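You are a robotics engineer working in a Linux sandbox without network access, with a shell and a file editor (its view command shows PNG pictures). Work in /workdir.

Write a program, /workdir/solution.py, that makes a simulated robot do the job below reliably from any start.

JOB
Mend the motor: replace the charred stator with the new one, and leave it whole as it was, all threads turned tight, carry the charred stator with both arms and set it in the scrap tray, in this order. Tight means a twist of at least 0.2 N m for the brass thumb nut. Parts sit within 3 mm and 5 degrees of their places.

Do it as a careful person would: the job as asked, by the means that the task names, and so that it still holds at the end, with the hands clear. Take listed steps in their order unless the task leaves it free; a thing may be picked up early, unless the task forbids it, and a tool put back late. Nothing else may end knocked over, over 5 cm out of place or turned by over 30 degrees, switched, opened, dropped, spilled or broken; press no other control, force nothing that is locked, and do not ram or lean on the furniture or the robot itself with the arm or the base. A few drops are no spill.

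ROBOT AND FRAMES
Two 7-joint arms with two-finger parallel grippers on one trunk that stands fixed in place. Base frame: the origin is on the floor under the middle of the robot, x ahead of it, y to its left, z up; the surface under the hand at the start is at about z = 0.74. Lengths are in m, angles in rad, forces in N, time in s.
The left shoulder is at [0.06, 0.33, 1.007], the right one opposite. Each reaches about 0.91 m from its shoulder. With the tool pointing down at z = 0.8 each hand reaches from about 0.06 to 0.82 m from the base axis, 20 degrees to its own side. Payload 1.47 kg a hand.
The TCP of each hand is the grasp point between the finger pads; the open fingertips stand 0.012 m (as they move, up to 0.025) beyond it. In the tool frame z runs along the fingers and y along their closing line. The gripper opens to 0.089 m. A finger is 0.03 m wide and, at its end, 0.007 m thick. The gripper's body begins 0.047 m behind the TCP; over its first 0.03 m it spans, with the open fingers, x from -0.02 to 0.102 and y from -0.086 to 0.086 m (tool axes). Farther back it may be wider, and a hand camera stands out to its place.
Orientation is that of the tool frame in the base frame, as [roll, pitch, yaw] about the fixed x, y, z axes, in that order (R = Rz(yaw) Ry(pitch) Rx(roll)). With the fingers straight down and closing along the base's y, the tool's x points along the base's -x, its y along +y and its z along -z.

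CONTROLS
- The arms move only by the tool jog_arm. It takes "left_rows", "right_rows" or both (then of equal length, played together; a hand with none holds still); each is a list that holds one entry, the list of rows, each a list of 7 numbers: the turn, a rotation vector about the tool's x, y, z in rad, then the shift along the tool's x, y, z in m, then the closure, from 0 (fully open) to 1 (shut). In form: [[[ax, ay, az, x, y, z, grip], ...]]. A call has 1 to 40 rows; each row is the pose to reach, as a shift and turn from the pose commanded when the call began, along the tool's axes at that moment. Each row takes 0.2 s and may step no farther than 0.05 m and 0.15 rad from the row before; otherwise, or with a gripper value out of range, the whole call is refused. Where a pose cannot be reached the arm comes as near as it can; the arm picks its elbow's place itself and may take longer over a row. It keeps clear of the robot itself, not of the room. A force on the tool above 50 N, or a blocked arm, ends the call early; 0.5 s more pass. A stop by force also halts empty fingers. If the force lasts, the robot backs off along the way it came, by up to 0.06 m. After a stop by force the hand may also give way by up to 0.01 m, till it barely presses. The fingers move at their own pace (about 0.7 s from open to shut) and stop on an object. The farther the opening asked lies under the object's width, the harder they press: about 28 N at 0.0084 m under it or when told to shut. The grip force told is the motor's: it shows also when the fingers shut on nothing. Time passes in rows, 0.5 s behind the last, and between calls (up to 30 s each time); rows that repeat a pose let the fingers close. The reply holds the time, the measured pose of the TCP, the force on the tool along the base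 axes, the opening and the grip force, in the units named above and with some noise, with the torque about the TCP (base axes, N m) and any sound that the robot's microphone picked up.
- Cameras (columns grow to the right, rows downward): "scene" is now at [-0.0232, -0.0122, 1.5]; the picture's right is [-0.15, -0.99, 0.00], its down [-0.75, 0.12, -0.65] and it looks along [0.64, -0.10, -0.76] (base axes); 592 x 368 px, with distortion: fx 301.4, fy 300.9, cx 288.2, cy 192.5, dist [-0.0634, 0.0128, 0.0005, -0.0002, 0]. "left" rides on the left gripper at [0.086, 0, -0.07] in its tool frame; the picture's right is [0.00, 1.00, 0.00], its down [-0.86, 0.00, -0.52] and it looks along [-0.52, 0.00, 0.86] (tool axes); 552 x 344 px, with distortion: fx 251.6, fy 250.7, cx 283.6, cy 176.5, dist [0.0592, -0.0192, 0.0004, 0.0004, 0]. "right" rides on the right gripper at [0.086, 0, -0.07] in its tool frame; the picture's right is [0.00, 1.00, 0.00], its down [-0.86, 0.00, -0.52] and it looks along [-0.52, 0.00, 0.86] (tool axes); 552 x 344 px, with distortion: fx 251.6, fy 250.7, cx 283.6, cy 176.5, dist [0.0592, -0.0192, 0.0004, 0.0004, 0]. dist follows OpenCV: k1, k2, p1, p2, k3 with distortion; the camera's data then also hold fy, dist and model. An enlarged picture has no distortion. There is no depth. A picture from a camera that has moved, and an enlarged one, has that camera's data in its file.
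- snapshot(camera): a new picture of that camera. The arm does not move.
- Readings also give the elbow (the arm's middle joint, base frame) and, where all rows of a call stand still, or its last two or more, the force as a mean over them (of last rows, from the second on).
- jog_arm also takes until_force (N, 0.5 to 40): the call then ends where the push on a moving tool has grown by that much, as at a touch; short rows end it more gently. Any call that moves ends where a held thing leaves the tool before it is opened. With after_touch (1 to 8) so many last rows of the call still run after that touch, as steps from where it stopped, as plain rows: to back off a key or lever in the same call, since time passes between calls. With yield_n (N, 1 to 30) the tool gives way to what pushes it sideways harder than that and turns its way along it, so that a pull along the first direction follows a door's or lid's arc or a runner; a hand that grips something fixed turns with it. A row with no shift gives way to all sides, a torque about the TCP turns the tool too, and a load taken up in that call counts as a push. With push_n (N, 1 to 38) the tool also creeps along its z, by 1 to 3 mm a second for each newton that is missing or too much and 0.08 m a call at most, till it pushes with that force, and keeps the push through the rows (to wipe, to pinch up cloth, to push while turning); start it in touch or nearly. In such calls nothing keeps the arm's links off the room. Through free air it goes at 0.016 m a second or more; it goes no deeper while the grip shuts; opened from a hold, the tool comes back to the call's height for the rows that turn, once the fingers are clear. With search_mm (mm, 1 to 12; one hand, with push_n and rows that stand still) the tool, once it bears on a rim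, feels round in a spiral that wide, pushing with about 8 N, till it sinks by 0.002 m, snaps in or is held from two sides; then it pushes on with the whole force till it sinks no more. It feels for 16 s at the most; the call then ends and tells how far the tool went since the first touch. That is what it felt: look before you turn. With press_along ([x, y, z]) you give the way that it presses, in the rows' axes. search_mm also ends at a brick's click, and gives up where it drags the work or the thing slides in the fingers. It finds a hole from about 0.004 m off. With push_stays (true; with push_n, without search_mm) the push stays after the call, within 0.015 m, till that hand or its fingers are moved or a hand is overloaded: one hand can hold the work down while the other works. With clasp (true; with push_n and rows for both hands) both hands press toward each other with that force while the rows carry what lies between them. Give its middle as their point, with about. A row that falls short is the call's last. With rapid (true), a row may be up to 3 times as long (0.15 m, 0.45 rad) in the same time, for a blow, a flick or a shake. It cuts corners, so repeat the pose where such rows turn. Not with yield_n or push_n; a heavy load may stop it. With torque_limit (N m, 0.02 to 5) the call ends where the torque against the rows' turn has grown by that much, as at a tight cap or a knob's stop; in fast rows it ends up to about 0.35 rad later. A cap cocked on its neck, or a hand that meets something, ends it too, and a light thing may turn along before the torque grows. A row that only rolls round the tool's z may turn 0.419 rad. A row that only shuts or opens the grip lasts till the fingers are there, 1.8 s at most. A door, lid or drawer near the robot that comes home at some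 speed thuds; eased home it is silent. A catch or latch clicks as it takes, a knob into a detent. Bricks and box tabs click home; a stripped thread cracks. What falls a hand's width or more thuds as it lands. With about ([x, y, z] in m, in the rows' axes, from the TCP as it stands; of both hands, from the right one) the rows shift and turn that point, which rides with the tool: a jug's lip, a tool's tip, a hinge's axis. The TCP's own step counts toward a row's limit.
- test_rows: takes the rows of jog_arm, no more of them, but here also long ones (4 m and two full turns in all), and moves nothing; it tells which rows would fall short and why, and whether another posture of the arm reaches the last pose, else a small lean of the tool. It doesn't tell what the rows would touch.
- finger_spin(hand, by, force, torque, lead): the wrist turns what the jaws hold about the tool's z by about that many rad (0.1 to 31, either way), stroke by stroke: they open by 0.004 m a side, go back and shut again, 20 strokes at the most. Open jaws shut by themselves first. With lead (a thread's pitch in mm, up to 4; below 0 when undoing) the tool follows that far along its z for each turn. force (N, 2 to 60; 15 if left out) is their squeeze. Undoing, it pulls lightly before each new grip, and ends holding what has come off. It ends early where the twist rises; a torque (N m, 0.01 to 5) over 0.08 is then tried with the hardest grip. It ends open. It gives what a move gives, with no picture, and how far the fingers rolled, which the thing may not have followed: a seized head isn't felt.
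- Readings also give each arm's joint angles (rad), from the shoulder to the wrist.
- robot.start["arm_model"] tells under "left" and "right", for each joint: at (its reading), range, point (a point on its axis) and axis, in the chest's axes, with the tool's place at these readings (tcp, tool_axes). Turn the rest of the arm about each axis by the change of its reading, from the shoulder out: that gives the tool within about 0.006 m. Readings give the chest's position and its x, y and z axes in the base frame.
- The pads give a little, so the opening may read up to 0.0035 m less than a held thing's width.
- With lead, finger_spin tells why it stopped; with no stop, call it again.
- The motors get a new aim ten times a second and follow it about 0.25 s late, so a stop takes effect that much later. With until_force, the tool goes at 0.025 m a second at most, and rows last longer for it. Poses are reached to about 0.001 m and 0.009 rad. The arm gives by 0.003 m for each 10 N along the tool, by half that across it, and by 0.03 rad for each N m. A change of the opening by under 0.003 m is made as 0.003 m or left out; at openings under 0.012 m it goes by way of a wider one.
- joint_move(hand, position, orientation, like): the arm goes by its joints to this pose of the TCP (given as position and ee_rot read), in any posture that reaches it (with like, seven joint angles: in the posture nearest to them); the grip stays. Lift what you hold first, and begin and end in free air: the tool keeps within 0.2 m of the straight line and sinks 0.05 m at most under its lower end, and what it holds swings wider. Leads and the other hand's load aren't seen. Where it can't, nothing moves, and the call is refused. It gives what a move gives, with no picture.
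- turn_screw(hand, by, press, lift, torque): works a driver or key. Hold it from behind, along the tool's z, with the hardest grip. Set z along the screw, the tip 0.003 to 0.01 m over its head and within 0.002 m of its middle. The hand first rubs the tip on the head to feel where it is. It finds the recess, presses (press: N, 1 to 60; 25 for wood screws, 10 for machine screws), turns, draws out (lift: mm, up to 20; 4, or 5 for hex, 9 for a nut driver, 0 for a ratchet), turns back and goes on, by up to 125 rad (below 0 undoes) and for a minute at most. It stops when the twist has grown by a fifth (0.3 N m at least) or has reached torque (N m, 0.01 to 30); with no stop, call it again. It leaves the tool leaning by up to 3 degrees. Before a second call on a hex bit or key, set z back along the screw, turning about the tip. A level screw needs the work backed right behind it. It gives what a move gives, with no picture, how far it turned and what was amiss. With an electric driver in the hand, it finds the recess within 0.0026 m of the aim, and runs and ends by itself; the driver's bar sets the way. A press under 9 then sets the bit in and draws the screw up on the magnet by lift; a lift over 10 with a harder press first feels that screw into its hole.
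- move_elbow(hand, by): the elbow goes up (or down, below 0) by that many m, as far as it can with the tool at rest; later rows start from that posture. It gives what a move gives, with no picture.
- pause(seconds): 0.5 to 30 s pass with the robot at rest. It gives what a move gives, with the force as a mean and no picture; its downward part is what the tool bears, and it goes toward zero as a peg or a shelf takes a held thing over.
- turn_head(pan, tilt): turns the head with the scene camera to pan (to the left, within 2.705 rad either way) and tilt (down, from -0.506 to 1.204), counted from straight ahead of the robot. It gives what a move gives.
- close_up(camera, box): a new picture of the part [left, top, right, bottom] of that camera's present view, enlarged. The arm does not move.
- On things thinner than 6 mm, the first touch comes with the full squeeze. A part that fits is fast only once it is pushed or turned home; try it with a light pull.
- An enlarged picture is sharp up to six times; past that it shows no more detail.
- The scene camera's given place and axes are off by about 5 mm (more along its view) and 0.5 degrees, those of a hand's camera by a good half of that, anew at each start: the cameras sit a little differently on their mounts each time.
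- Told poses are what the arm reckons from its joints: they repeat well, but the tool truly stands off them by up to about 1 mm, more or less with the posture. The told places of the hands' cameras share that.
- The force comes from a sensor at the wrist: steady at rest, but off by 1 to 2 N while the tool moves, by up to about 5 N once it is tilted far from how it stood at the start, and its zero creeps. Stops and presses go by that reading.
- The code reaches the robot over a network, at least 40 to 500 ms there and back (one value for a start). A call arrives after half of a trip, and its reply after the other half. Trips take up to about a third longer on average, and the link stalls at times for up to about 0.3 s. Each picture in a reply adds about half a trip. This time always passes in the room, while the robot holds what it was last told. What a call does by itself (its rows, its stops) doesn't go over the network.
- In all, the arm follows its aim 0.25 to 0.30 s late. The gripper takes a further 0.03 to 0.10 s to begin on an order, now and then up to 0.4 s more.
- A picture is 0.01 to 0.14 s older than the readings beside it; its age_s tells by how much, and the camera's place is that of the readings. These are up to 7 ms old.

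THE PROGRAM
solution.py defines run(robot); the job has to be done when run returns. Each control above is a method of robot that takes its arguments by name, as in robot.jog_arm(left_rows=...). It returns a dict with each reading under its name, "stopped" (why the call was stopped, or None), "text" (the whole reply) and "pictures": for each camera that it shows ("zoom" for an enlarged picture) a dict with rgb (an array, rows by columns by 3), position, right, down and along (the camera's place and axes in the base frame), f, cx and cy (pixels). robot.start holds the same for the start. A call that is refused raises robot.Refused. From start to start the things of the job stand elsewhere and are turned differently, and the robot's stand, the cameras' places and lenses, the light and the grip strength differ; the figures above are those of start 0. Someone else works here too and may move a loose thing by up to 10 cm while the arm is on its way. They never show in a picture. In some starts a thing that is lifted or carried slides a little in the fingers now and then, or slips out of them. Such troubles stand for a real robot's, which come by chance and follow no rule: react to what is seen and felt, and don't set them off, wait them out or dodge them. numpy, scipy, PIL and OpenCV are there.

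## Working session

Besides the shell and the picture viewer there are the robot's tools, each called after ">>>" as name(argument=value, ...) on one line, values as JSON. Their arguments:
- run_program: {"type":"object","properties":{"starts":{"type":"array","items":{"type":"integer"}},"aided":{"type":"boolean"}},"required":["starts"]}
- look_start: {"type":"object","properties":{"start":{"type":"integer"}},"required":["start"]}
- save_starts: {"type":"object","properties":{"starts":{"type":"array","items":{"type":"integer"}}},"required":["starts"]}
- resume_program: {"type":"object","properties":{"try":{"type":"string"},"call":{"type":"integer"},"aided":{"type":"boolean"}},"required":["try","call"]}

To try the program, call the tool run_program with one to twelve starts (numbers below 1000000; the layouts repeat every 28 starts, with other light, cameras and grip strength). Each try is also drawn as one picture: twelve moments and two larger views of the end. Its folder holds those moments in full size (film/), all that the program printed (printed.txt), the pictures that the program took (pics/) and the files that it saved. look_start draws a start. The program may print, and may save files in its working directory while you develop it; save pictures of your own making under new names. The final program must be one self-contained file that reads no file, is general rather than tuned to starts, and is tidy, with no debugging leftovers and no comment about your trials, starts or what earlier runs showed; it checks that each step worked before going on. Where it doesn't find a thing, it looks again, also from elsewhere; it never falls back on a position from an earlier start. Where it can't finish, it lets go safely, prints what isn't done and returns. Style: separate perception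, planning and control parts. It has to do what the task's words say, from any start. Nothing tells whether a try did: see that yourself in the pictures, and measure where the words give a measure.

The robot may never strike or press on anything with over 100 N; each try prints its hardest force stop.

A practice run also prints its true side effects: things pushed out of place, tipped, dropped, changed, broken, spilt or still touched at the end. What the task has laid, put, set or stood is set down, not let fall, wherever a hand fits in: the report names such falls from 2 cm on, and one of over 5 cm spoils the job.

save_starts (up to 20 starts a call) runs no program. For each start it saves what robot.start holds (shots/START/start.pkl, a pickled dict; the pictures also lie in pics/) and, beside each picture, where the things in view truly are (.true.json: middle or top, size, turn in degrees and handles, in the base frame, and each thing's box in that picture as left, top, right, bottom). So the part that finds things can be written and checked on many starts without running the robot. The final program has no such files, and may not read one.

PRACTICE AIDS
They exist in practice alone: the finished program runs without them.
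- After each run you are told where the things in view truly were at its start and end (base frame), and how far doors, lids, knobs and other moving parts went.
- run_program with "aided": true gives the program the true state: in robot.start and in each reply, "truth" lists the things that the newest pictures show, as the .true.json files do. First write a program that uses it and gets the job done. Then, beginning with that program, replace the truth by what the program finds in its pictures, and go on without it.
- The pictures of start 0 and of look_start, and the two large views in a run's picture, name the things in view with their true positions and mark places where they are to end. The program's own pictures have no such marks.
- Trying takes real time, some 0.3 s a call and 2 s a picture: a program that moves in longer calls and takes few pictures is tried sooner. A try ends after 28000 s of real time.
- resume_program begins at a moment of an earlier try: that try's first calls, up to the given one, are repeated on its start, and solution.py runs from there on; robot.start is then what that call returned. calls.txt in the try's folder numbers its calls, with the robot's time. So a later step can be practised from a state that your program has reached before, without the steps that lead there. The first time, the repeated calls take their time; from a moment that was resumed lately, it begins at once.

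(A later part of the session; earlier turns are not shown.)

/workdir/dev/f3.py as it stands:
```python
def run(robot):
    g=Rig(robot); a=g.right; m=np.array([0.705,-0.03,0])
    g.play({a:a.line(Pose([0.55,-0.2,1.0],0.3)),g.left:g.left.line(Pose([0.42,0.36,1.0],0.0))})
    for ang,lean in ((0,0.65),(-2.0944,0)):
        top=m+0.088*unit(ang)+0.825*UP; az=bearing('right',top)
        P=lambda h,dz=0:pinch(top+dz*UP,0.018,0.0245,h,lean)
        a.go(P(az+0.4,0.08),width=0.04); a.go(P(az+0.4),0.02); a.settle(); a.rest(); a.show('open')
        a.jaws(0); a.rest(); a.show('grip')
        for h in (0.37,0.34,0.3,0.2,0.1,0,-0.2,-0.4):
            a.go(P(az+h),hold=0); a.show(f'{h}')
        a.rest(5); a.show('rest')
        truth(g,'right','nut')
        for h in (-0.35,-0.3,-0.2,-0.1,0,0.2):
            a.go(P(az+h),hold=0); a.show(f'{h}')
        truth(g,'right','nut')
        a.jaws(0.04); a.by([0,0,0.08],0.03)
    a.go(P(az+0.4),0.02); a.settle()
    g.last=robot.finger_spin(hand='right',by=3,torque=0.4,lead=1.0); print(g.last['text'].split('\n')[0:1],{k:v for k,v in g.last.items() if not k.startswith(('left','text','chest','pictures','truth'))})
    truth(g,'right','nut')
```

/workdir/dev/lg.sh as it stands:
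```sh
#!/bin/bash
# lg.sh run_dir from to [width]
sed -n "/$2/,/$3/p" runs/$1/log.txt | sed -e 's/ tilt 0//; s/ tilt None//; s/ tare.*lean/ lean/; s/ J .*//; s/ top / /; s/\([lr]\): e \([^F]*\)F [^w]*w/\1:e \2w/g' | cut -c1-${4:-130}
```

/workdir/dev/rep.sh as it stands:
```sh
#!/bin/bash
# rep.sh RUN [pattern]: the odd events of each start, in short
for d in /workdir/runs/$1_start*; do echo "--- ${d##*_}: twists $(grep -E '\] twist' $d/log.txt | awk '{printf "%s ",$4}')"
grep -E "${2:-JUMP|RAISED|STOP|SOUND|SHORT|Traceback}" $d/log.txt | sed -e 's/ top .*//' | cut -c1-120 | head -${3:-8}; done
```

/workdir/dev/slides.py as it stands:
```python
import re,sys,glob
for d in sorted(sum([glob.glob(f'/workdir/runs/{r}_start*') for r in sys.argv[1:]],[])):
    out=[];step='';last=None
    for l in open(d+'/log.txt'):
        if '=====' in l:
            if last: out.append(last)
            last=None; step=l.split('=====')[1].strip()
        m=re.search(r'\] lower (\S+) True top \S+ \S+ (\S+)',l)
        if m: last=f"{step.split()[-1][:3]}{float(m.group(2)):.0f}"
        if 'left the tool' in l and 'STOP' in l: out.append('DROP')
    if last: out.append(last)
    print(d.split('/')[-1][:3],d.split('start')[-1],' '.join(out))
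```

```bash
cd /workdir; dev/rep.sh 033 "RAISED|STOP|SOUND|SHORT|Traceback|PICK|gauge depth (1[0-8]|[0-9])\." 7 | cut -c1-110; python3 dev/slides.py 033 | cut -c1-200
```

```text
--- start10: twists 0.355 0.3 0.306 
[549 t966] STOP stopped in row 4 (left hand): the held thing left the tool; the commanded pose is now the meas
[549 t968] carry RAISED Slip('stopped in row 4 (left hand): the held thing left the tool')
--- start12: twists 0.335 0.32 0.31 
--- start13: twists 
[474 t958] take RAISED Slip("something is in the fingers' way")
[486 t980] take RAISED Slip("something is in the fingers' way")
[501 t1006] take RAISED Slip("something is in the fingers' way")
[516 t1032] take RAISED Slip("something is in the fingers' way")
[531 t1058] take RAISED Slip("something is in the fingers' way")
[544 t1082] take RAISED Slip("something is in the fingers' way")
[556 t1104] take RAISED Slip("something is in the fingers' way")
--- start14: twists 0.326 0.37 0.355 
--- start2: twists 0.38 0.37 0.41 
[349 t648] PICK 2 left lean 0.35->0.35 ahead 6.4 h -1.61 merit 0.8
[378 t706] PICK 2 left lean 0.95->-0.45 ahead 1.7 h -1.22 merit -2.3
--- start29: twists 0.281 0.335 0.33 
--- start31: twists 0.372 0.325 0.375 
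--- start33: twists 0.205 0.216 0.203 0.211 0.197 0.214 0.215 0.2 0.19 0.205 0.185 0.19 0.225 0.205 0.225 0.21
--- start39: twists 0.355 0.37 0.32 
--- start43: twists 0.442 0.37 0.335 
--- start52: twists 0.336 0.29 0.345 
[565 t986] take RAISED Slip('the fingers have not got hold of it')
[581 t1008] PICK 0 right lean 0.00->0.00 ahead 0.0 h 0.66 merit 0.8
[601 t1048] PICK 0 right lean 0.95->-0.45 ahead 1.7 h 1.06 merit 0.8
--- start9: twists 0.416 0.365 0.42 
033 10 1769 2769 3768 cov779 bea751 sta858 sta867 bea811 DROP cov832 1831 2831 3832 tra868 bac770
033 12 1770 2769 3769 cov779 bea751 sta858 sta864 bea810 cov829 1831 2831 3831 tra867
033 13 1767 2769 3769 cov780 bea751 sta862 sta865
033 14 1768 2769 3769 cov781 bea751 sta858 sta864 bea810 cov829 1831 2832 3831 tra864
033 2 1768 2769 3769 cov780 bea751 sta858 sta865 bea874 cov835 1831 2830 3832 tra862
033 29 1769 2768 3768 cov780 bea752 sta860 sta865 bea810 cov828 1831 2831 3830 tra864
033 31 1768 2768 3768 cov780 bea751 sta858 sta864 bea810 cov832 1832 2831 3831 tra864 bac770
033 33 1768 2769 3768 cov780 bea751 sta860 sta866 bea811 cov829 1831 2831 3831 tra864
033 39 1767 2769 3768 cov780 bea751 sta858 sta865 bea810 cov828 1831 2831 3831 tra864 bac771
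033 43 1769 2768 3767 cov780 bea751 sta860 sta864 bea811 cov829 1831 2832 3831 tra864 bac770
033 52 1769 2768 3769 cov780 bea752 sta858 sta864 bea810 cov829 1831 2831 3832 tra862 bac770
033 9 1768 2768 3769 cov780 bea751 sta860 sta864 bea810 cov829 1831 2831 3831 tra864 bac770
```

```bash
cd /workdir && grep -E "JUMP" runs/033_start13/log.txt | cut -c1-110; dev/lg.sh 033_start13 "fit the bearing" "END" 190 | head -24
```

```text
[155 t339] JUMP brass thumb nut 611 -206 811 -> 546 -210 785 tilt 0
[207 t452] JUMP brass thumb nut 611 -54 811 -> 545 -51 786 tilt 0
[257 t565] JUMP brass thumb nut 545 -51 786 -> 581 -16 785 tilt 0
[286 t625] JUMP  cover 655 -130 823 -> 713 220 818 tilt 0
[311 t676] JUMP top ball bearing 655 -130 804 -> 575 29 783 tilt 0
[352 t755] JUMP charred stator 657 -130 878 -> 500 120 876 tilt 1
[400 t831] JUMP new stator 618 -384 814 -> 580 -347 814 tilt 0
[400 t831] JUMP round stator blo 618 -384 755 -> 582 -350 755 tilt 0
[421 t878] JUMP new stator 585 -349 878 -> 656 -131 876 tilt 1
[470 t948] JUMP charred stator 501 120 800 -> 525 121 800 tilt 14
[486 t978] JUMP charred stator 525 121 800 -> 527 114 800 tilt 15
[501 t1004] JUMP charred stator 527 114 800 -> 539 108 800 tilt 15
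[460 t928] ===== fit the bearing
[465 t943] stereo r SHAFT_END 657.0 -130.1 866.0 off 0.8 -0.3 1.0 ~maroon mo d 1.0 -0.1 z0.775 yaw -90.0 | sha0.92 sha0.91
[476 t961] ===== fit the bearing
[480 t968] stereo r SHAFT_END 656.9 -130.3 865.6 off -0.1 -0.2 0.6 ~maroon mo d 0.9 -0.3 z0.775 yaw -90.0 | sha0.92 sha0.88
[488 t984] ===== fit the bearing
[492 t990] stereo r SHAFT_END 656.9 -130.4 866.0 off -0.1 -0.1 1.0 ~maroon mo d 0.9 -0.4 z0.775 yaw -90.0 | sha0.93 sha0.89
[503 t1009] ===== fit the bearing
[507 t1016] stereo r SHAFT_END 656.9 -130.3 865.8 off -0.0 0.1 0.8 ~maroon mo d 0.9 -0.3 z0.775 yaw -90.0 | sha0.91 sha0.90
[518 t1035] ===== fit the bearing
[522 t1042] stereo r SHAFT_END 657.0 -130.3 865.6 off 0.1 0.0 0.6 ~maroon mo d 1.0 -0.3 z0.775 yaw -90.0 | sha0.92 sha0.89
[533 t1061] ===== fit the bearing
[537 t1068] stereo r SHAFT_END 656.8 -130.1 865.5 off -0.1 0.2 0.5 ~maroon mo d 0.8 -0.1 z0.775 yaw -90.0 | sha0.92 sha0.90
[546 t1085] ===== fit the bearing
[550 t1092] stereo r SHAFT_END 656.8 -130.3 865.4 off 0.0 -0.2 0.4 ~maroon mo d 0.8 -0.3 z0.775 yaw -90.0 | sha0.92 sha0.90
[558 t1107] ===== fit the bearing
[562 t1114] stereo r SHAFT_END 656.9 -130.3 865.2 off 0.1 -0.0 0.2 ~maroon mo d 0.9 -0.3 z0.775 yaw -90.0 | sha0.91 sha0.88
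```

```bash
cd /workdir && awk '/===== fit the bearing/{c++} c==1' runs/033_start13/log.txt | cut -c1-230; ls runs/033_start13/pics | tail -45 | head -12
```

```text
[460 t928] ===== fit the bearing
[465 t943] stereo r SHAFT_END 657.0 -130.1 866.0 off 0.8 -0.3 1.0 ~maroon mo d 1.0 -0.1 z0.775 yaw -90.0 tilt 0 | sha0.92 sha0.91
[469 t948] stereo r BEARING 577.0 29.1 751.9 off 0.0 0.1 0.9 ~top ball  d 1.0 0.1 z0.745 yaw -39.0 tilt 0 | bea0.96 bea0.98
[469 t948] find_part bearing foot 577.0 29.1 740.0 axis 0.00 0.00 1.00 ~top ball  d 1.0 0.1 z0.745 yaw -39.0 tilt 0
[470 t948] JUMP charred stator 501 120 800 -> 525 121 800 tilt 14
[474 t958] take RAISED Slip("something is in the fingers' way") top 577.0 29.1 751.0 h 1.36 F 0.5 -1.0 0.8 r: e 1.3 -1.8 0.2 F 0.5 -1.0 0.8 w 46.4 g 0
547_zoom.png
549_zoom.json
549_zoom.png
551_zoom.json
551_zoom.png
560_zoom.json
560_zoom.png
562_zoom.json
562_zoom.png
564_zoom.json
564_zoom.png
566_zoom.json
```

```bash
cd /workdir && dev/lg.sh 033_start2 "fit the bearing" "fit and tighten nut 1" 170 | grep -v "stereo\|triad" | cut -c1-150
```

```text
[526 t942] ===== fit the bearing
[535 t960] find_part bearing foot 578.8 35.3 740.0 axis 0.00 0.00 1.00 ~top ball  d -1.2 0.3 z0.745 yaw -57.0
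[545 t975] take 578.8 35.3 751.0 h 1.51 F 0.0 0.0 0.1 r:e 0.4 -0.4 -0.5 w 35.0 g 28 lean 0.00
[546 t979] carry  652.5 -130.0 888.0 h 0.33 F -0.1 -0.1 -0.3 r:e 0.9 0.4 -0.6 w 35.0 g 28
[547 t980] lower 882.0 False 652.5 -130.0 882.0 h 0.33 F 0.2 -0.0 -0.5 r:e 1.3 0.7 -0.0 w 35.0 g 28
[548 t981] lower 880.0 False 652.5 -130.0 880.0 h 0.33 F -0.1 -0.1 -0.4 r:e 0.2 -0.3 -0.3 w 35.0 g 27
[549 t982] lower 878.0 False 652.5 -130.0 878.0 h 0.33 F 0.1 0.1 -0.7 r:e 0.2 -0.0 -1.0 w 35.0 g 28
[550 t984] lower 871.5 True 652.5 -130.0 873.6 h 0.33 F -0.5 -0.8 -0.7 r:e 0.3 -0.2 -0.0 w 35.0 g 28
[552 t986] lower 878.0 False 653.4 -130.0 878.0 h 0.33 F -0.2 -0.5 -0.4 r:e 0.1 -0.2 0.6 w 35.0 g 28
[553 t988] lower 871.5 True 653.4 -130.0 874.4 h 0.33 F -0.4 -0.8 -0.2 r:e -0.4 -0.1 0.0 w 35.0 g 28
[555 t990] lower 878.0 False 653.0 -129.2 878.0 h 0.33 F 0.2 -0.2 -0.5 r:e 0.1 0.1 -0.2 w 35.0 g 28
[556 t992] lower 871.5 True 653.0 -129.2 875.3 h 0.33 F -0.2 -0.3 0.2 r:e -0.2 0.6 -0.0 w 35.0 g 28
[558 t994] lower 878.0 False 652.1 -129.2 878.0 h 0.33 F 0.6 -0.3 -0.3 r:e -0.5 0.9 -0.3 w 35.0 g 28
[559 t995] lower 871.5 True 652.1 -129.2 873.5 h 0.33 F -0.0 -1.1 -0.3 r:e 0.4 -0.8 0.0 w 35.0 g 28
[561 t997] lower 878.0 False 651.6 -130.0 878.0 h 0.33 F 0.4 0.2 -0.4 r:e -0.2 -0.4 0.3 w 35.0 g 28
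[562 t999] lower 871.5 False 651.6 -130.0 871.5 h 0.33 F 1.1 -0.5 -0.4 r:e 0.4 -0.4 0.7 w 35.0 g 28
[563 t1003] lower 823.5 False 651.6 -130.0 823.5 h 0.33 F 0.2 -0.4 -0.1 r:e 0.8 -0.5 0.0 w 35.0 g 28
[564 t1004] lower 821.5 False 651.6 -130.0 821.5 h 0.33 F 1.9 -1.7 -0.1 r:e 0.7 -0.2 1.8 w 35.0 g 28
[565 t1005] lower 819.5 False 651.6 -130.0 819.5 h 0.33 F 2.2 -2.1 0.5 r:e 0.7 -0.4 -0.3 w 35.0 g 28
[566 t1007] lower 813.0 False 651.6 -130.0 813.0 h 0.33 F 3.2 -2.0 1.1 r:e 0.4 -0.3 1.3 w 35.0 g 28
[567 t1009] lower 806.0 False 651.6 -130.0 806.0 h 0.33 F 2.5 -2.8 3.4 r:e 0.4 -0.3 3.2 w 35.0 g 28
[573 t1017] ===== fit the cover
[598 t1051] take 738.2 144.8 780.0 h -0.27 F -0.1 0.1 0.2 l:e -0.1 -0.2 -0.2 w 44.8 g 28 lean 0.30
[600 t1055] weigh 3.26 738.2 144.8 792.0 h -0.27 F 0.3 0.0 -3.3 l:e -0.3 -0.1 -0.7 w 44.8 g 28
[601 t1056] lift  738.2 144.8 821.0 h -0.27 F -0.1 -0.0 -3.4 l:e 0.5 0.1 -0.1 w 44.8 g 28
[602 t1060] carry  652.6 -128.9 917.0 h -0.66 F 0.0 0.2 -2.9 l:e 0.2 -0.2 -0.7 w 44.8 g 28
[605 t1064] lower 890.0 False 652.6 -129.6 890.0 h -0.66 F 0.2 0.2 -2.8 l:e 0.3 -0.7 -0.9 w 44.8 g 28
[606 t1065] lower 888.0 False 652.6 -129.6 888.0 h -0.66 F 0.0 0.3 -2.9 l:e 0.4 0.3 -0.6 w 44.8 g 28
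[607 t1066] lower 886.0 False 652.6 -129.6 886.0 h -0.66 F 0.1 -0.1 -3.1 l:e -0.2 -0.0 0.3 w 44.8 g 28
[608 t1068] lower 879.5 False 652.6 -129.6 879.5 h -0.66 F 0.1 0.3 -2.9 l:e 0.4 -0.0 -0.1 w 44.8 g 28
[610 t1071] lower 853.0 True 652.6 -129.6 859.8 h -0.66 F -0.5 0.7 -3.0 l:e 0.3 -0.5 -0.1 w 44.8 g 28
[615 t1075] lower 853.0 True 653.4 -129.6 859.5 h -0.67 F -0.1 0.1 -3.2 l:e -0.2 0.1 0.1 w 44.8 g 28
[620 t1080] lower 853.0 False 653.0 -128.9 853.0 h -0.67 F -0.3 -0.0 -3.3 l:e 0.1 -0.4 -0.7 w 44.8 g 28
[621 t1081] lower 851.0 False 653.0 -128.9 851.0 h -0.67 F -0.8 -0.4 -3.3 l:e -0.2 -0.0 -0.2 w 44.8 g 28
[622 t1082] lower 849.0 False 653.0 -128.9 849.0 h -0.67 F -0.5 -0.2 -3.0 l:e 0.3 -0.0 0.6 w 44.8 g 28
[623 t1083] lower 842.0 False 653.0 -128.9 842.0 h -0.67 F -0.4 -0.7 -2.6 l:e 0.2 0.1 -0.1 w 44.8 g 28
[624 t1084] lower 840.5 False 653.0 -128.9 840.5 h -0.67 F 0.0 -0.6 -2.7 l:e 0.1 -0.2 0.2 w 44.8 g 28
[625 t1085] lower 838.5 False 653.0 -128.9 838.5 h -0.67 F -0.2 -0.3 -2.8 l:e 0.1 -0.2 -0.4 w 44.8 g 28
[626 t1087] lower 832.0 True 653.0 -128.9 835.4 h -0.67 F 0.2 -0.4 -1.2 l:e -0.1 -0.0 -0.0 w 44.5 g 28
[628 t1089] lower 838.5 False 653.8 -128.9 838.5 h -0.67 F -2.1 -1.2 -2.2 l:e -0.5 -0.1 0.6 w 44.5 g 28
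[629 t1090] lower 832.0 True 653.8 -128.9 835.2 h -0.67 F -1.0 -1.8 -2.7 l:e -0.7 -0.0 -0.0 w 44.5 g 28
[631 t1092] lower 838.5 False 654.0 -129.9 838.5 h -0.67 F -3.6 -0.0 -1.9 l:e -0.8 0.5 0.5 w 44.5 g 28
[632 t1094] lower 832.0 True 654.0 -129.9 835.5 h -0.67 F -3.0 -0.3 -3.1 l:e -0.7 0.7 0.1 w 44.5 g 28
[634 t1096] lower 838.5 False 653.4 -128.2 838.5 h -0.67 F -3.6 -1.2 -1.7 l:e 0.1 -1.1 2.0 w 44.5 g 28
[635 t1097] lower 832.0 True 653.4 -128.2 837.4 h -0.67 F -2.0 -1.9 -4.1 l:e -0.5 -0.2 0.0 w 44.5 g 28
[637 t1099] lower 838.5 False 652.6 -128.2 838.5 h -0.67 F -3.5 -1.4 -2.2 l:e 0.3 -0.4 1.7 w 44.5 g 28
[638 t1100] lower 832.0 True 652.6 -128.2 836.2 h -0.67 F -0.8 -2.8 -3.1 l:e 0.4 -0.1 -0.0 w 44.5 g 27
[640 t1102] lower 838.5 False 653.5 -128.6 838.5 h -0.67 F -3.2 -1.5 -1.9 l:e -0.5 -0.0 1.7 w 44.5 g 28
[641 t1103] lower 832.0 True 653.5 -128.6 837.4 h -0.67 F -2.8 -1.9 -3.5 l:e -0.1 -0.5 0.0 w 44.5 g 28
[643 t1105] lower 838.5 False 652.2 -128.9 838.5 h -0.67 F -2.4 -2.5 -1.7 l:e 0.8 0.6 2.5 w 44.5 g 28
[644 t1107] lower 832.0 True 652.2 -128.9 835.5 h -0.67 F -0.8 -1.1 -2.2 l:e 0.8 0.2 0.1 w 44.5 g 28
[646 t1109] lower 838.5 False 652.1 -127.9 838.5 h -0.67 F -0.5 -2.6 -2.3 l:e 0.3 -0.5 0.1 w 44.5 g 27
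[647 t1110] lower 832.0 True 652.1 -127.9 834.7 h -0.67 F 0.3 -3.2 -2.9 l:e 0.4 -0.4 0.0 w 44.5 g 28
[649 t1112] lower 838.5 False 652.6 -129.6 838.5 h -0.67 F -0.8 -0.5 -3.0 l:e 0.4 1.0 1.4 w 44.5 g 28
[650 t1114] lower 832.0 True 652.6 -129.6 835.1 h -0.67 F 0.3 -0.4 -1.4 l:e 0.6 0.4 -0.0 w 44.5 g 28
[652 t1116] lower 838.5 False 653.5 -129.2 838.5 h -0.67 F -0.4 -0.3 -3.0 l:e -0.1 0.2 0.0 w 44.5 g 28
[653 t1118] lower 832.0 True 653.5 -129.2 835.2 h -0.67 F -0.3 -1.0 -2.3 l:e -0.0 0.0 -0.0 w 44.5 g 28
[655 t1120] lower 838.5 False 653.4 -129.6 838.5 h -0.67 F -0.2 -0.0 -3.1 l:e -0.1 0.6 -1.2 w 44.5 g 28
[656 t1122] lower 832.0 True 653.4 -129.6 835.4 h -0.67 F 0.6 0.1 -1.3 l:e -0.0 0.3 -0.0 w 44.5 g 28
[658 t1125] lower 825.0 True 653.0 -128.9 835.1 h -0.67 F 0.3 -0.1 -1.5 l:e 0.3 -0.3 -0.0 w 44.5 g 28
[664 t1132] ===== fit and tighten nut 1
```

```bash
cd /workdir && grep -E "\] twist" runs/033_start33/log.txt | head -3 | cut -c1-200; for d in runs/033_start*; do echo -n "${d##*start}: g $(grep -E '\] take top' $d/log.txt | head -2 | sed -e 's/.* g \([0-9]*\) .*/\1/' | tr '\n' ' ') $(grep -E '\] twist' $d/log.txt | awk '{printf "%s ",$4}' | cut -c1-20); "; done; echo; grep -l finger_spin dev/*.py runs/*/solution.py | head
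```

```text
[726 t1250] twist 0.205 top 742.6 -81.2 825.0 h -0.15 F 0.0 -2.8 -0.5 r: e 0.3 -0.2 -0.8 F 0.5 -2.9 -0.3 w 24.8 g 21
[754 t1284] twist 0.216 top 742.8 -81.5 825.0 h -0.15 F 0.4 -2.6 -0.2 r: e 0.3 -0.0 -2.3 F 0.9 -2.7 0.0 w 24.8 g 21
[782 t1319] twist 0.203 top 742.7 -82.0 825.0 h -0.15 F 0.5 -2.7 -0.1 r: e -0.3 0.4 -2.1 F 1.0 -2.8 0.1 w 24.8 g 21
10: g 24 26  0.355 0.3 0.306 ; 12: g 23 26  0.335 0.32 0.31 ; 13: g 28 28  ; 14: g 26 28  0.326 0.37 0.355 ; 2: g 28 28  0.38 0.37 0.41 ; 29: g 29 28  0.281 0.335 0.33 ; 31: g 25 27  0.372 0.325 0.375 ; 33: g 18 21  0.205 0.216 0.203 0.; 39: g 26 27  0.355 0.37 0.32 ; 43: g 25 29  0.442 0.37 0.335 ; 52: g 28 28  0.336 0.29 0.345 ; 9: g 27 28  0.416 0.365 0.42 ; 
dev/e3.py
dev/f3.py
runs/005_start0/solution.py
runs/016_start7/solution.py
```

```bash
cd /workdir && ls runs/033_start13/film; python3 - <<'E'
import cv2,numpy as np,glob
fs=['runs/033_start13/pics/469_zoom.png','runs/033_start13/pics/484_zoom.png']+sorted(glob.glob('runs/033_start13/film/*'))[-2:]
ims=[cv2.resize(cv2.imread(f),(592,368)) for f in fs if cv2.imread(f) is not None]
while len(ims)<4: ims.append(ims[-1]*0)
cv2.imwrite('/tmp/v.png',np.vstack([np.hstack(ims[:2]),np.hstack(ims[2:4])]))
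E
```

```text
00_0s.png
01_36s.png
02_73s.png
03_125s.png
04_185s.png
05_264s.png
06_370s.png
07_519s.png
08_676s.png
09_835s.png
10_984s.png
11_1136s.png[ WARN:0@0.007] global loadsave.cpp:275 findDecoder imread_('runs/033_start13/pics/469_zoom.png'): can't open/read file: check file path/integrity
[ WARN:0@0.007] global loadsave.cpp:275 findDecoder imread_('runs/033_start13/pics/484_zoom.png'): can't open/read file: check file path/integrity
```

View /tmp/v.png

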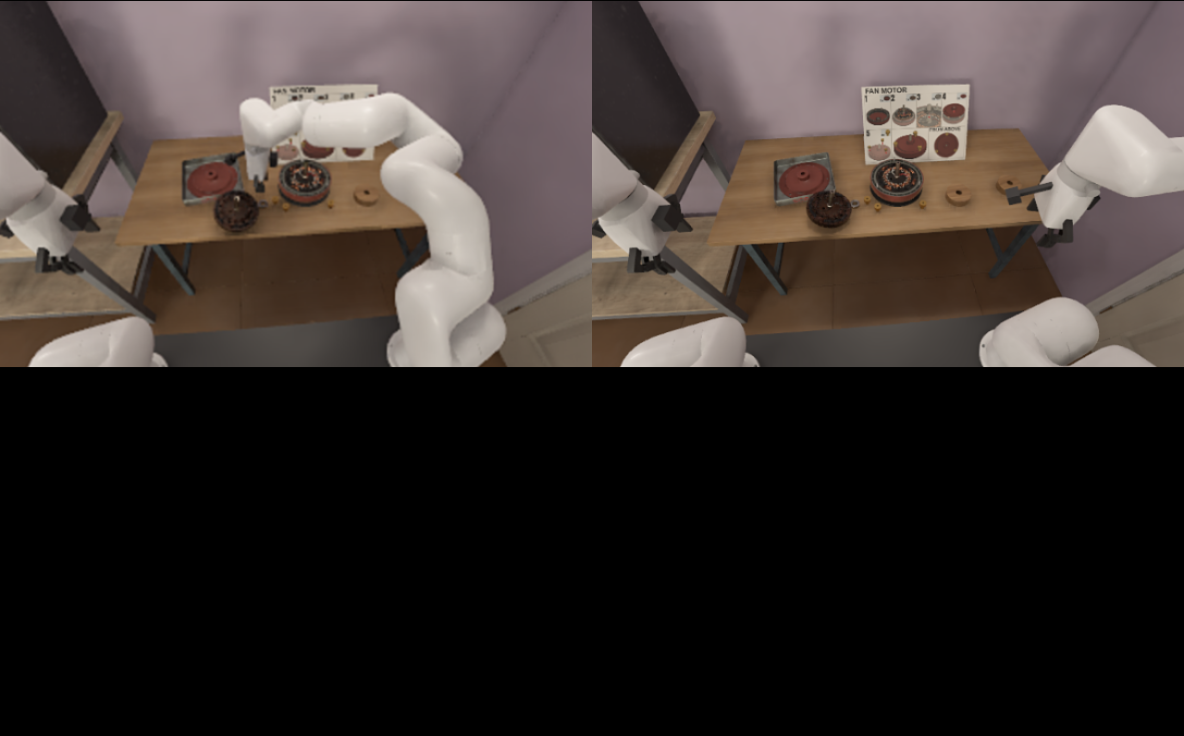

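```bash
cd /workdir; grep -n "finger_spin" -B3 -A6 dev/f3.py | cut -c1-220 | head -50; cat runs/016_start7/printed.txt | cut -c1-220 | tail -20
```

```text
15-        truth(g,'right','nut')
16-        a.jaws(0.04); a.by([0,0,0.08],0.03)
17-    a.go(P(az+0.4),0.02); a.settle()
18:    g.last=robot.finger_spin(hand='right',by=3,torque=0.4,lead=1.0); print(g.last['text'].split('\n')[0:1],{k:v for k,v in g.last.items() if not k.startswith(('left','text','chest','pictures','truth'))})
19-    truth(g,'right','nut')
grip r t40 p 660.3 -106.1 831.4 e -0.7 0.1 -0.6 r -3 -2 8 F -0.1 0.2 0.0 M -0.05 -0.02 0.00 w 24.4 g 21 J7 -0.68  
0.37 r t41 p 660.3 -106.0 831.4 e -0.7 0.2 -0.6 r -3 0 10 F -0.2 0.2 0.3 M -0.03 0.02 0.11 w 24.4 g 21 J7 -0.66  
0.34 r t42 p 660.3 -106.0 831.4 e -0.7 0.2 -0.6 r -3 1 5 F -0.2 0.3 0.1 M 0.00 0.02 0.09 w 24.4 g 21 J7 -0.62  
0.3 r t42 p 660.2 -106.0 831.3 e -0.8 0.2 -0.7 r -2 1 9 F -0.1 0.4 -0.2 M -0.03 0.00 0.15 w 24.4 g 21 J7 -0.59  
0.2 r t43 p 659.5 -106.3 831.3 e -1.5 -0.1 -0.7 r -2 7 13 F -3.8 -1.2 1.7 M 0.01 0.08 0.24 w 24.8 g 21 J7 -0.50  
0.1 r t44 p 659.4 -106.0 832.2 e -1.6 0.2 0.2 r 1 0 10 F -3.1 -1.0 2.4 M -0.01 0.05 0.12 w 24.8 g 21 J7 -0.40  
0 r t45 p 660.4 -105.5 832.3 e -0.6 0.7 0.3 r 1 2 7 F -1.5 0.3 2.8 M 0.00 0.06 0.05 w 24.4 g 21 J7 -0.30  
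-0.2 r t46 p 660.0 -105.4 832.3 e -1.0 0.8 0.3 r 1 1 10 F -0.8 2.3 2.7 M 0.01 0.02 0.14 w 23.6 g 21 J7 -0.13  
-0.4 r t47 p 659.9 -105.2 832.3 e -1.1 1.0 0.3 r 1 2 16 F -2.6 2.0 2.9 M 0.15 0.01 0.30 w 24.0 g 21 J7 0.05  
rest r t49 p 659.9 -105.2 832.3 e -1.1 1.0 0.3 r -0 4 13 F -2.7 2.0 3.3 M 0.00 0.14 0.21 w 24.0 g 21 J7 0.06  
   T [('brass th', [0.792, -0.03, 0.811], -76.0, 0), ('brass th', [0.661, 0.046, 0.811], -90.0, 0), ('brass th', [0.661, -0.105, 0.811], -107.0, 0)]
-0.35 r t50 p 660.3 -105.3 832.3 e -0.7 0.9 0.3 r 2 3 -1 F -1.7 2.8 3.1 M 0.04 -0.01 -0.15 w 23.6 g 21 J7 0.02  
-0.3 r t50 p 660.6 -105.3 832.3 e -0.4 0.9 0.3 r 3 2 -7 F 0.2 3.3 3.9 M 0.02 0.03 -0.23 w 23.6 g 20 J7 -0.02  
-0.2 r t51 p 660.7 -105.3 832.3 e -0.3 0.9 0.3 r 4 1 -1 F 0.1 3.0 2.4 M -0.01 0.00 -0.15 w 24.0 g 21 J7 -0.12  
-0.1 r t52 p 660.7 -105.4 832.3 e -0.3 0.8 0.3 r 2 -2 -1 F 0.0 3.3 2.4 M -0.04 -0.02 -0.10 w 24.0 g 21 J7 -0.21  
0 r t53 p 660.7 -105.4 832.3 e -0.3 0.8 0.3 r 2 -1 5 F 0.4 3.0 2.6 M 0.00 0.04 -0.06 w 24.0 g 21 J7 -0.30  
0.2 r t54 p 660.7 -105.5 832.4 e -0.3 0.7 0.4 r 3 -2 1 F 0.6 2.8 2.4 M 0.17 0.08 -0.01 w 24.0 g 21 J7 -0.50  
   T [('brass th', [0.792, -0.03, 0.811], -76.0, 0), ('brass th', [0.661, 0.046, 0.811], -90.0, 0), ('brass th', [0.661, -0.105, 0.811], -78.0, 0)]
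['t: 69.3'] {'stopped': None, 't': 69.3, 'right_position': [0.6615, -0.1056, 0.8321], 'right_ee_rot': [-3.14, 0.002, -2.239], 'right_force': [0.4, 0.2, 0.1], 'right_mean force': [0.43, 0.08, -0.08], 'right_moment': [-0.0
   T [('brass th', [0.793, -0.03, 0.811], -76.0, 0), ('brass th', [0.661, 0.046, 0.811], -90.0, 0), ('brass th', [0.661, -0.106, 0.811], -111.0, 0)]
```

```bash
cd /workdir && dev/lg.sh 033_start10 "fit the cover" "fit and tighten nut 1" 150 | grep -v "triad\|False" | cut -c1-140 | head -26; grep -E "\] twist|=====.*tighten" runs/033_start33/log.txt | awk '{printf "%s ",$4}'
```

```text
[520 t925] ===== fit the cover
[526 t940] stereo l SHAFT_END 702.2 -180.0 864.7 off -0.0 0.7 -0.3 ~maroon mo d -0.8 -0.0 z0.775 yaw -90.0 | sha0.78 sha0.83
[534 t948] stereo l COVER 703.1 204.9 779.2 off 0.5 -0.1 1.7 ~scrap d 0.1 0.9 z0.744 yaw -63.0 | cov0.76 cov0.85
[545 t962] take 703.1 204.9 780.0 h -0.19 F -0.2 -0.1 0.2 l:e 0.2 0.3 -0.3 w 44.4 g 26 lean 0.60
[547 t965] weigh 3.49 703.1 204.9 792.0 h -0.19 F 0.3 0.0 -3.5 l:e 0.4 0.9 -0.7 w 44.4 g 25
[548 t966] lift  703.1 204.9 821.0 h -0.19 F -0.2 -0.4 -3.4 l:e -0.1 1.0 -0.2 w 44.4 g 25
[549 t966] STOP stopped in row 4 (left hand): the held thing left the tool; the commanded pose is now the measured one
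[549 t968] carry RAISED Slip('stopped in row 4 (left hand): the held thing left the tool') 703.1 205.5 919.1 h -0.19 F 0.2 0.0 -0.4 l:e 0.0 
[551 t972] ===== fit the cover
[555 t977] stereo l SHAFT_END 702.2 -179.9 864.6 off 0.0 0.1 -0.4 ~maroon mo d -0.8 0.1 z0.775 yaw -90.0 | hol0.95 sha0.77 sha0.82
[563 t985] stereo l COVER 703.1 205.2 777.6 off -0.1 -0.3 1.6 ~maroon to d -0.9 0.2 z0.762 yaw -60.0 | cov0.70 cov0.75
[569 t994] take 703.1 205.2 780.0 h -0.15 F 0.1 -0.1 0.3 l:e -0.3 0.4 0.0 w 44.4 g 26 lean 0.60
[571 t998] weigh 3.22 703.1 205.2 792.0 h -0.15 F 0.0 0.1 -3.2 l:e -0.4 0.5 0.1 w 44.4 g 26
[572 t999] lift  703.1 205.2 821.0 h -0.15 F 0.2 0.1 -3.4 l:e 0.3 -0.1 0.7 w 44.4 g 26
[573 t1004] carry  702.2 -179.9 917.0 h -0.67 F 0.3 0.0 -3.1 l:e -1.2 0.7 0.2 w 44.4 g 26
[587 t1022] lower 832.0 True 701.9 -179.3 833.4 h -0.69 F 0.3 0.3 -3.1 l:e 0.0 0.4 0.0 w 44.0 g 26
[591 t1028] lower 825.0 True 702.7 -179.3 832.0 h -0.69 F 0.2 0.3 -2.8 l:e -0.5 0.1 1.5 w 44.0 g 26
[597 t1034] stereo l COVER 702.9 -178.9 828.7 off 0.2 0.4 -0.3 ~maroon to d -0.1 1.1 z0.811 yaw -90.0 | cov0.65 cov0.72
[597 t1034] ===== fit and tighten nut 1
fit 0.205 0.216 0.203 0.211 0.197 0.214 fit 0.215 0.2 0.19 0.205 0.185 0.19 fit 0.225 0.205 0.225 0.215 0.21 0.22 
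```

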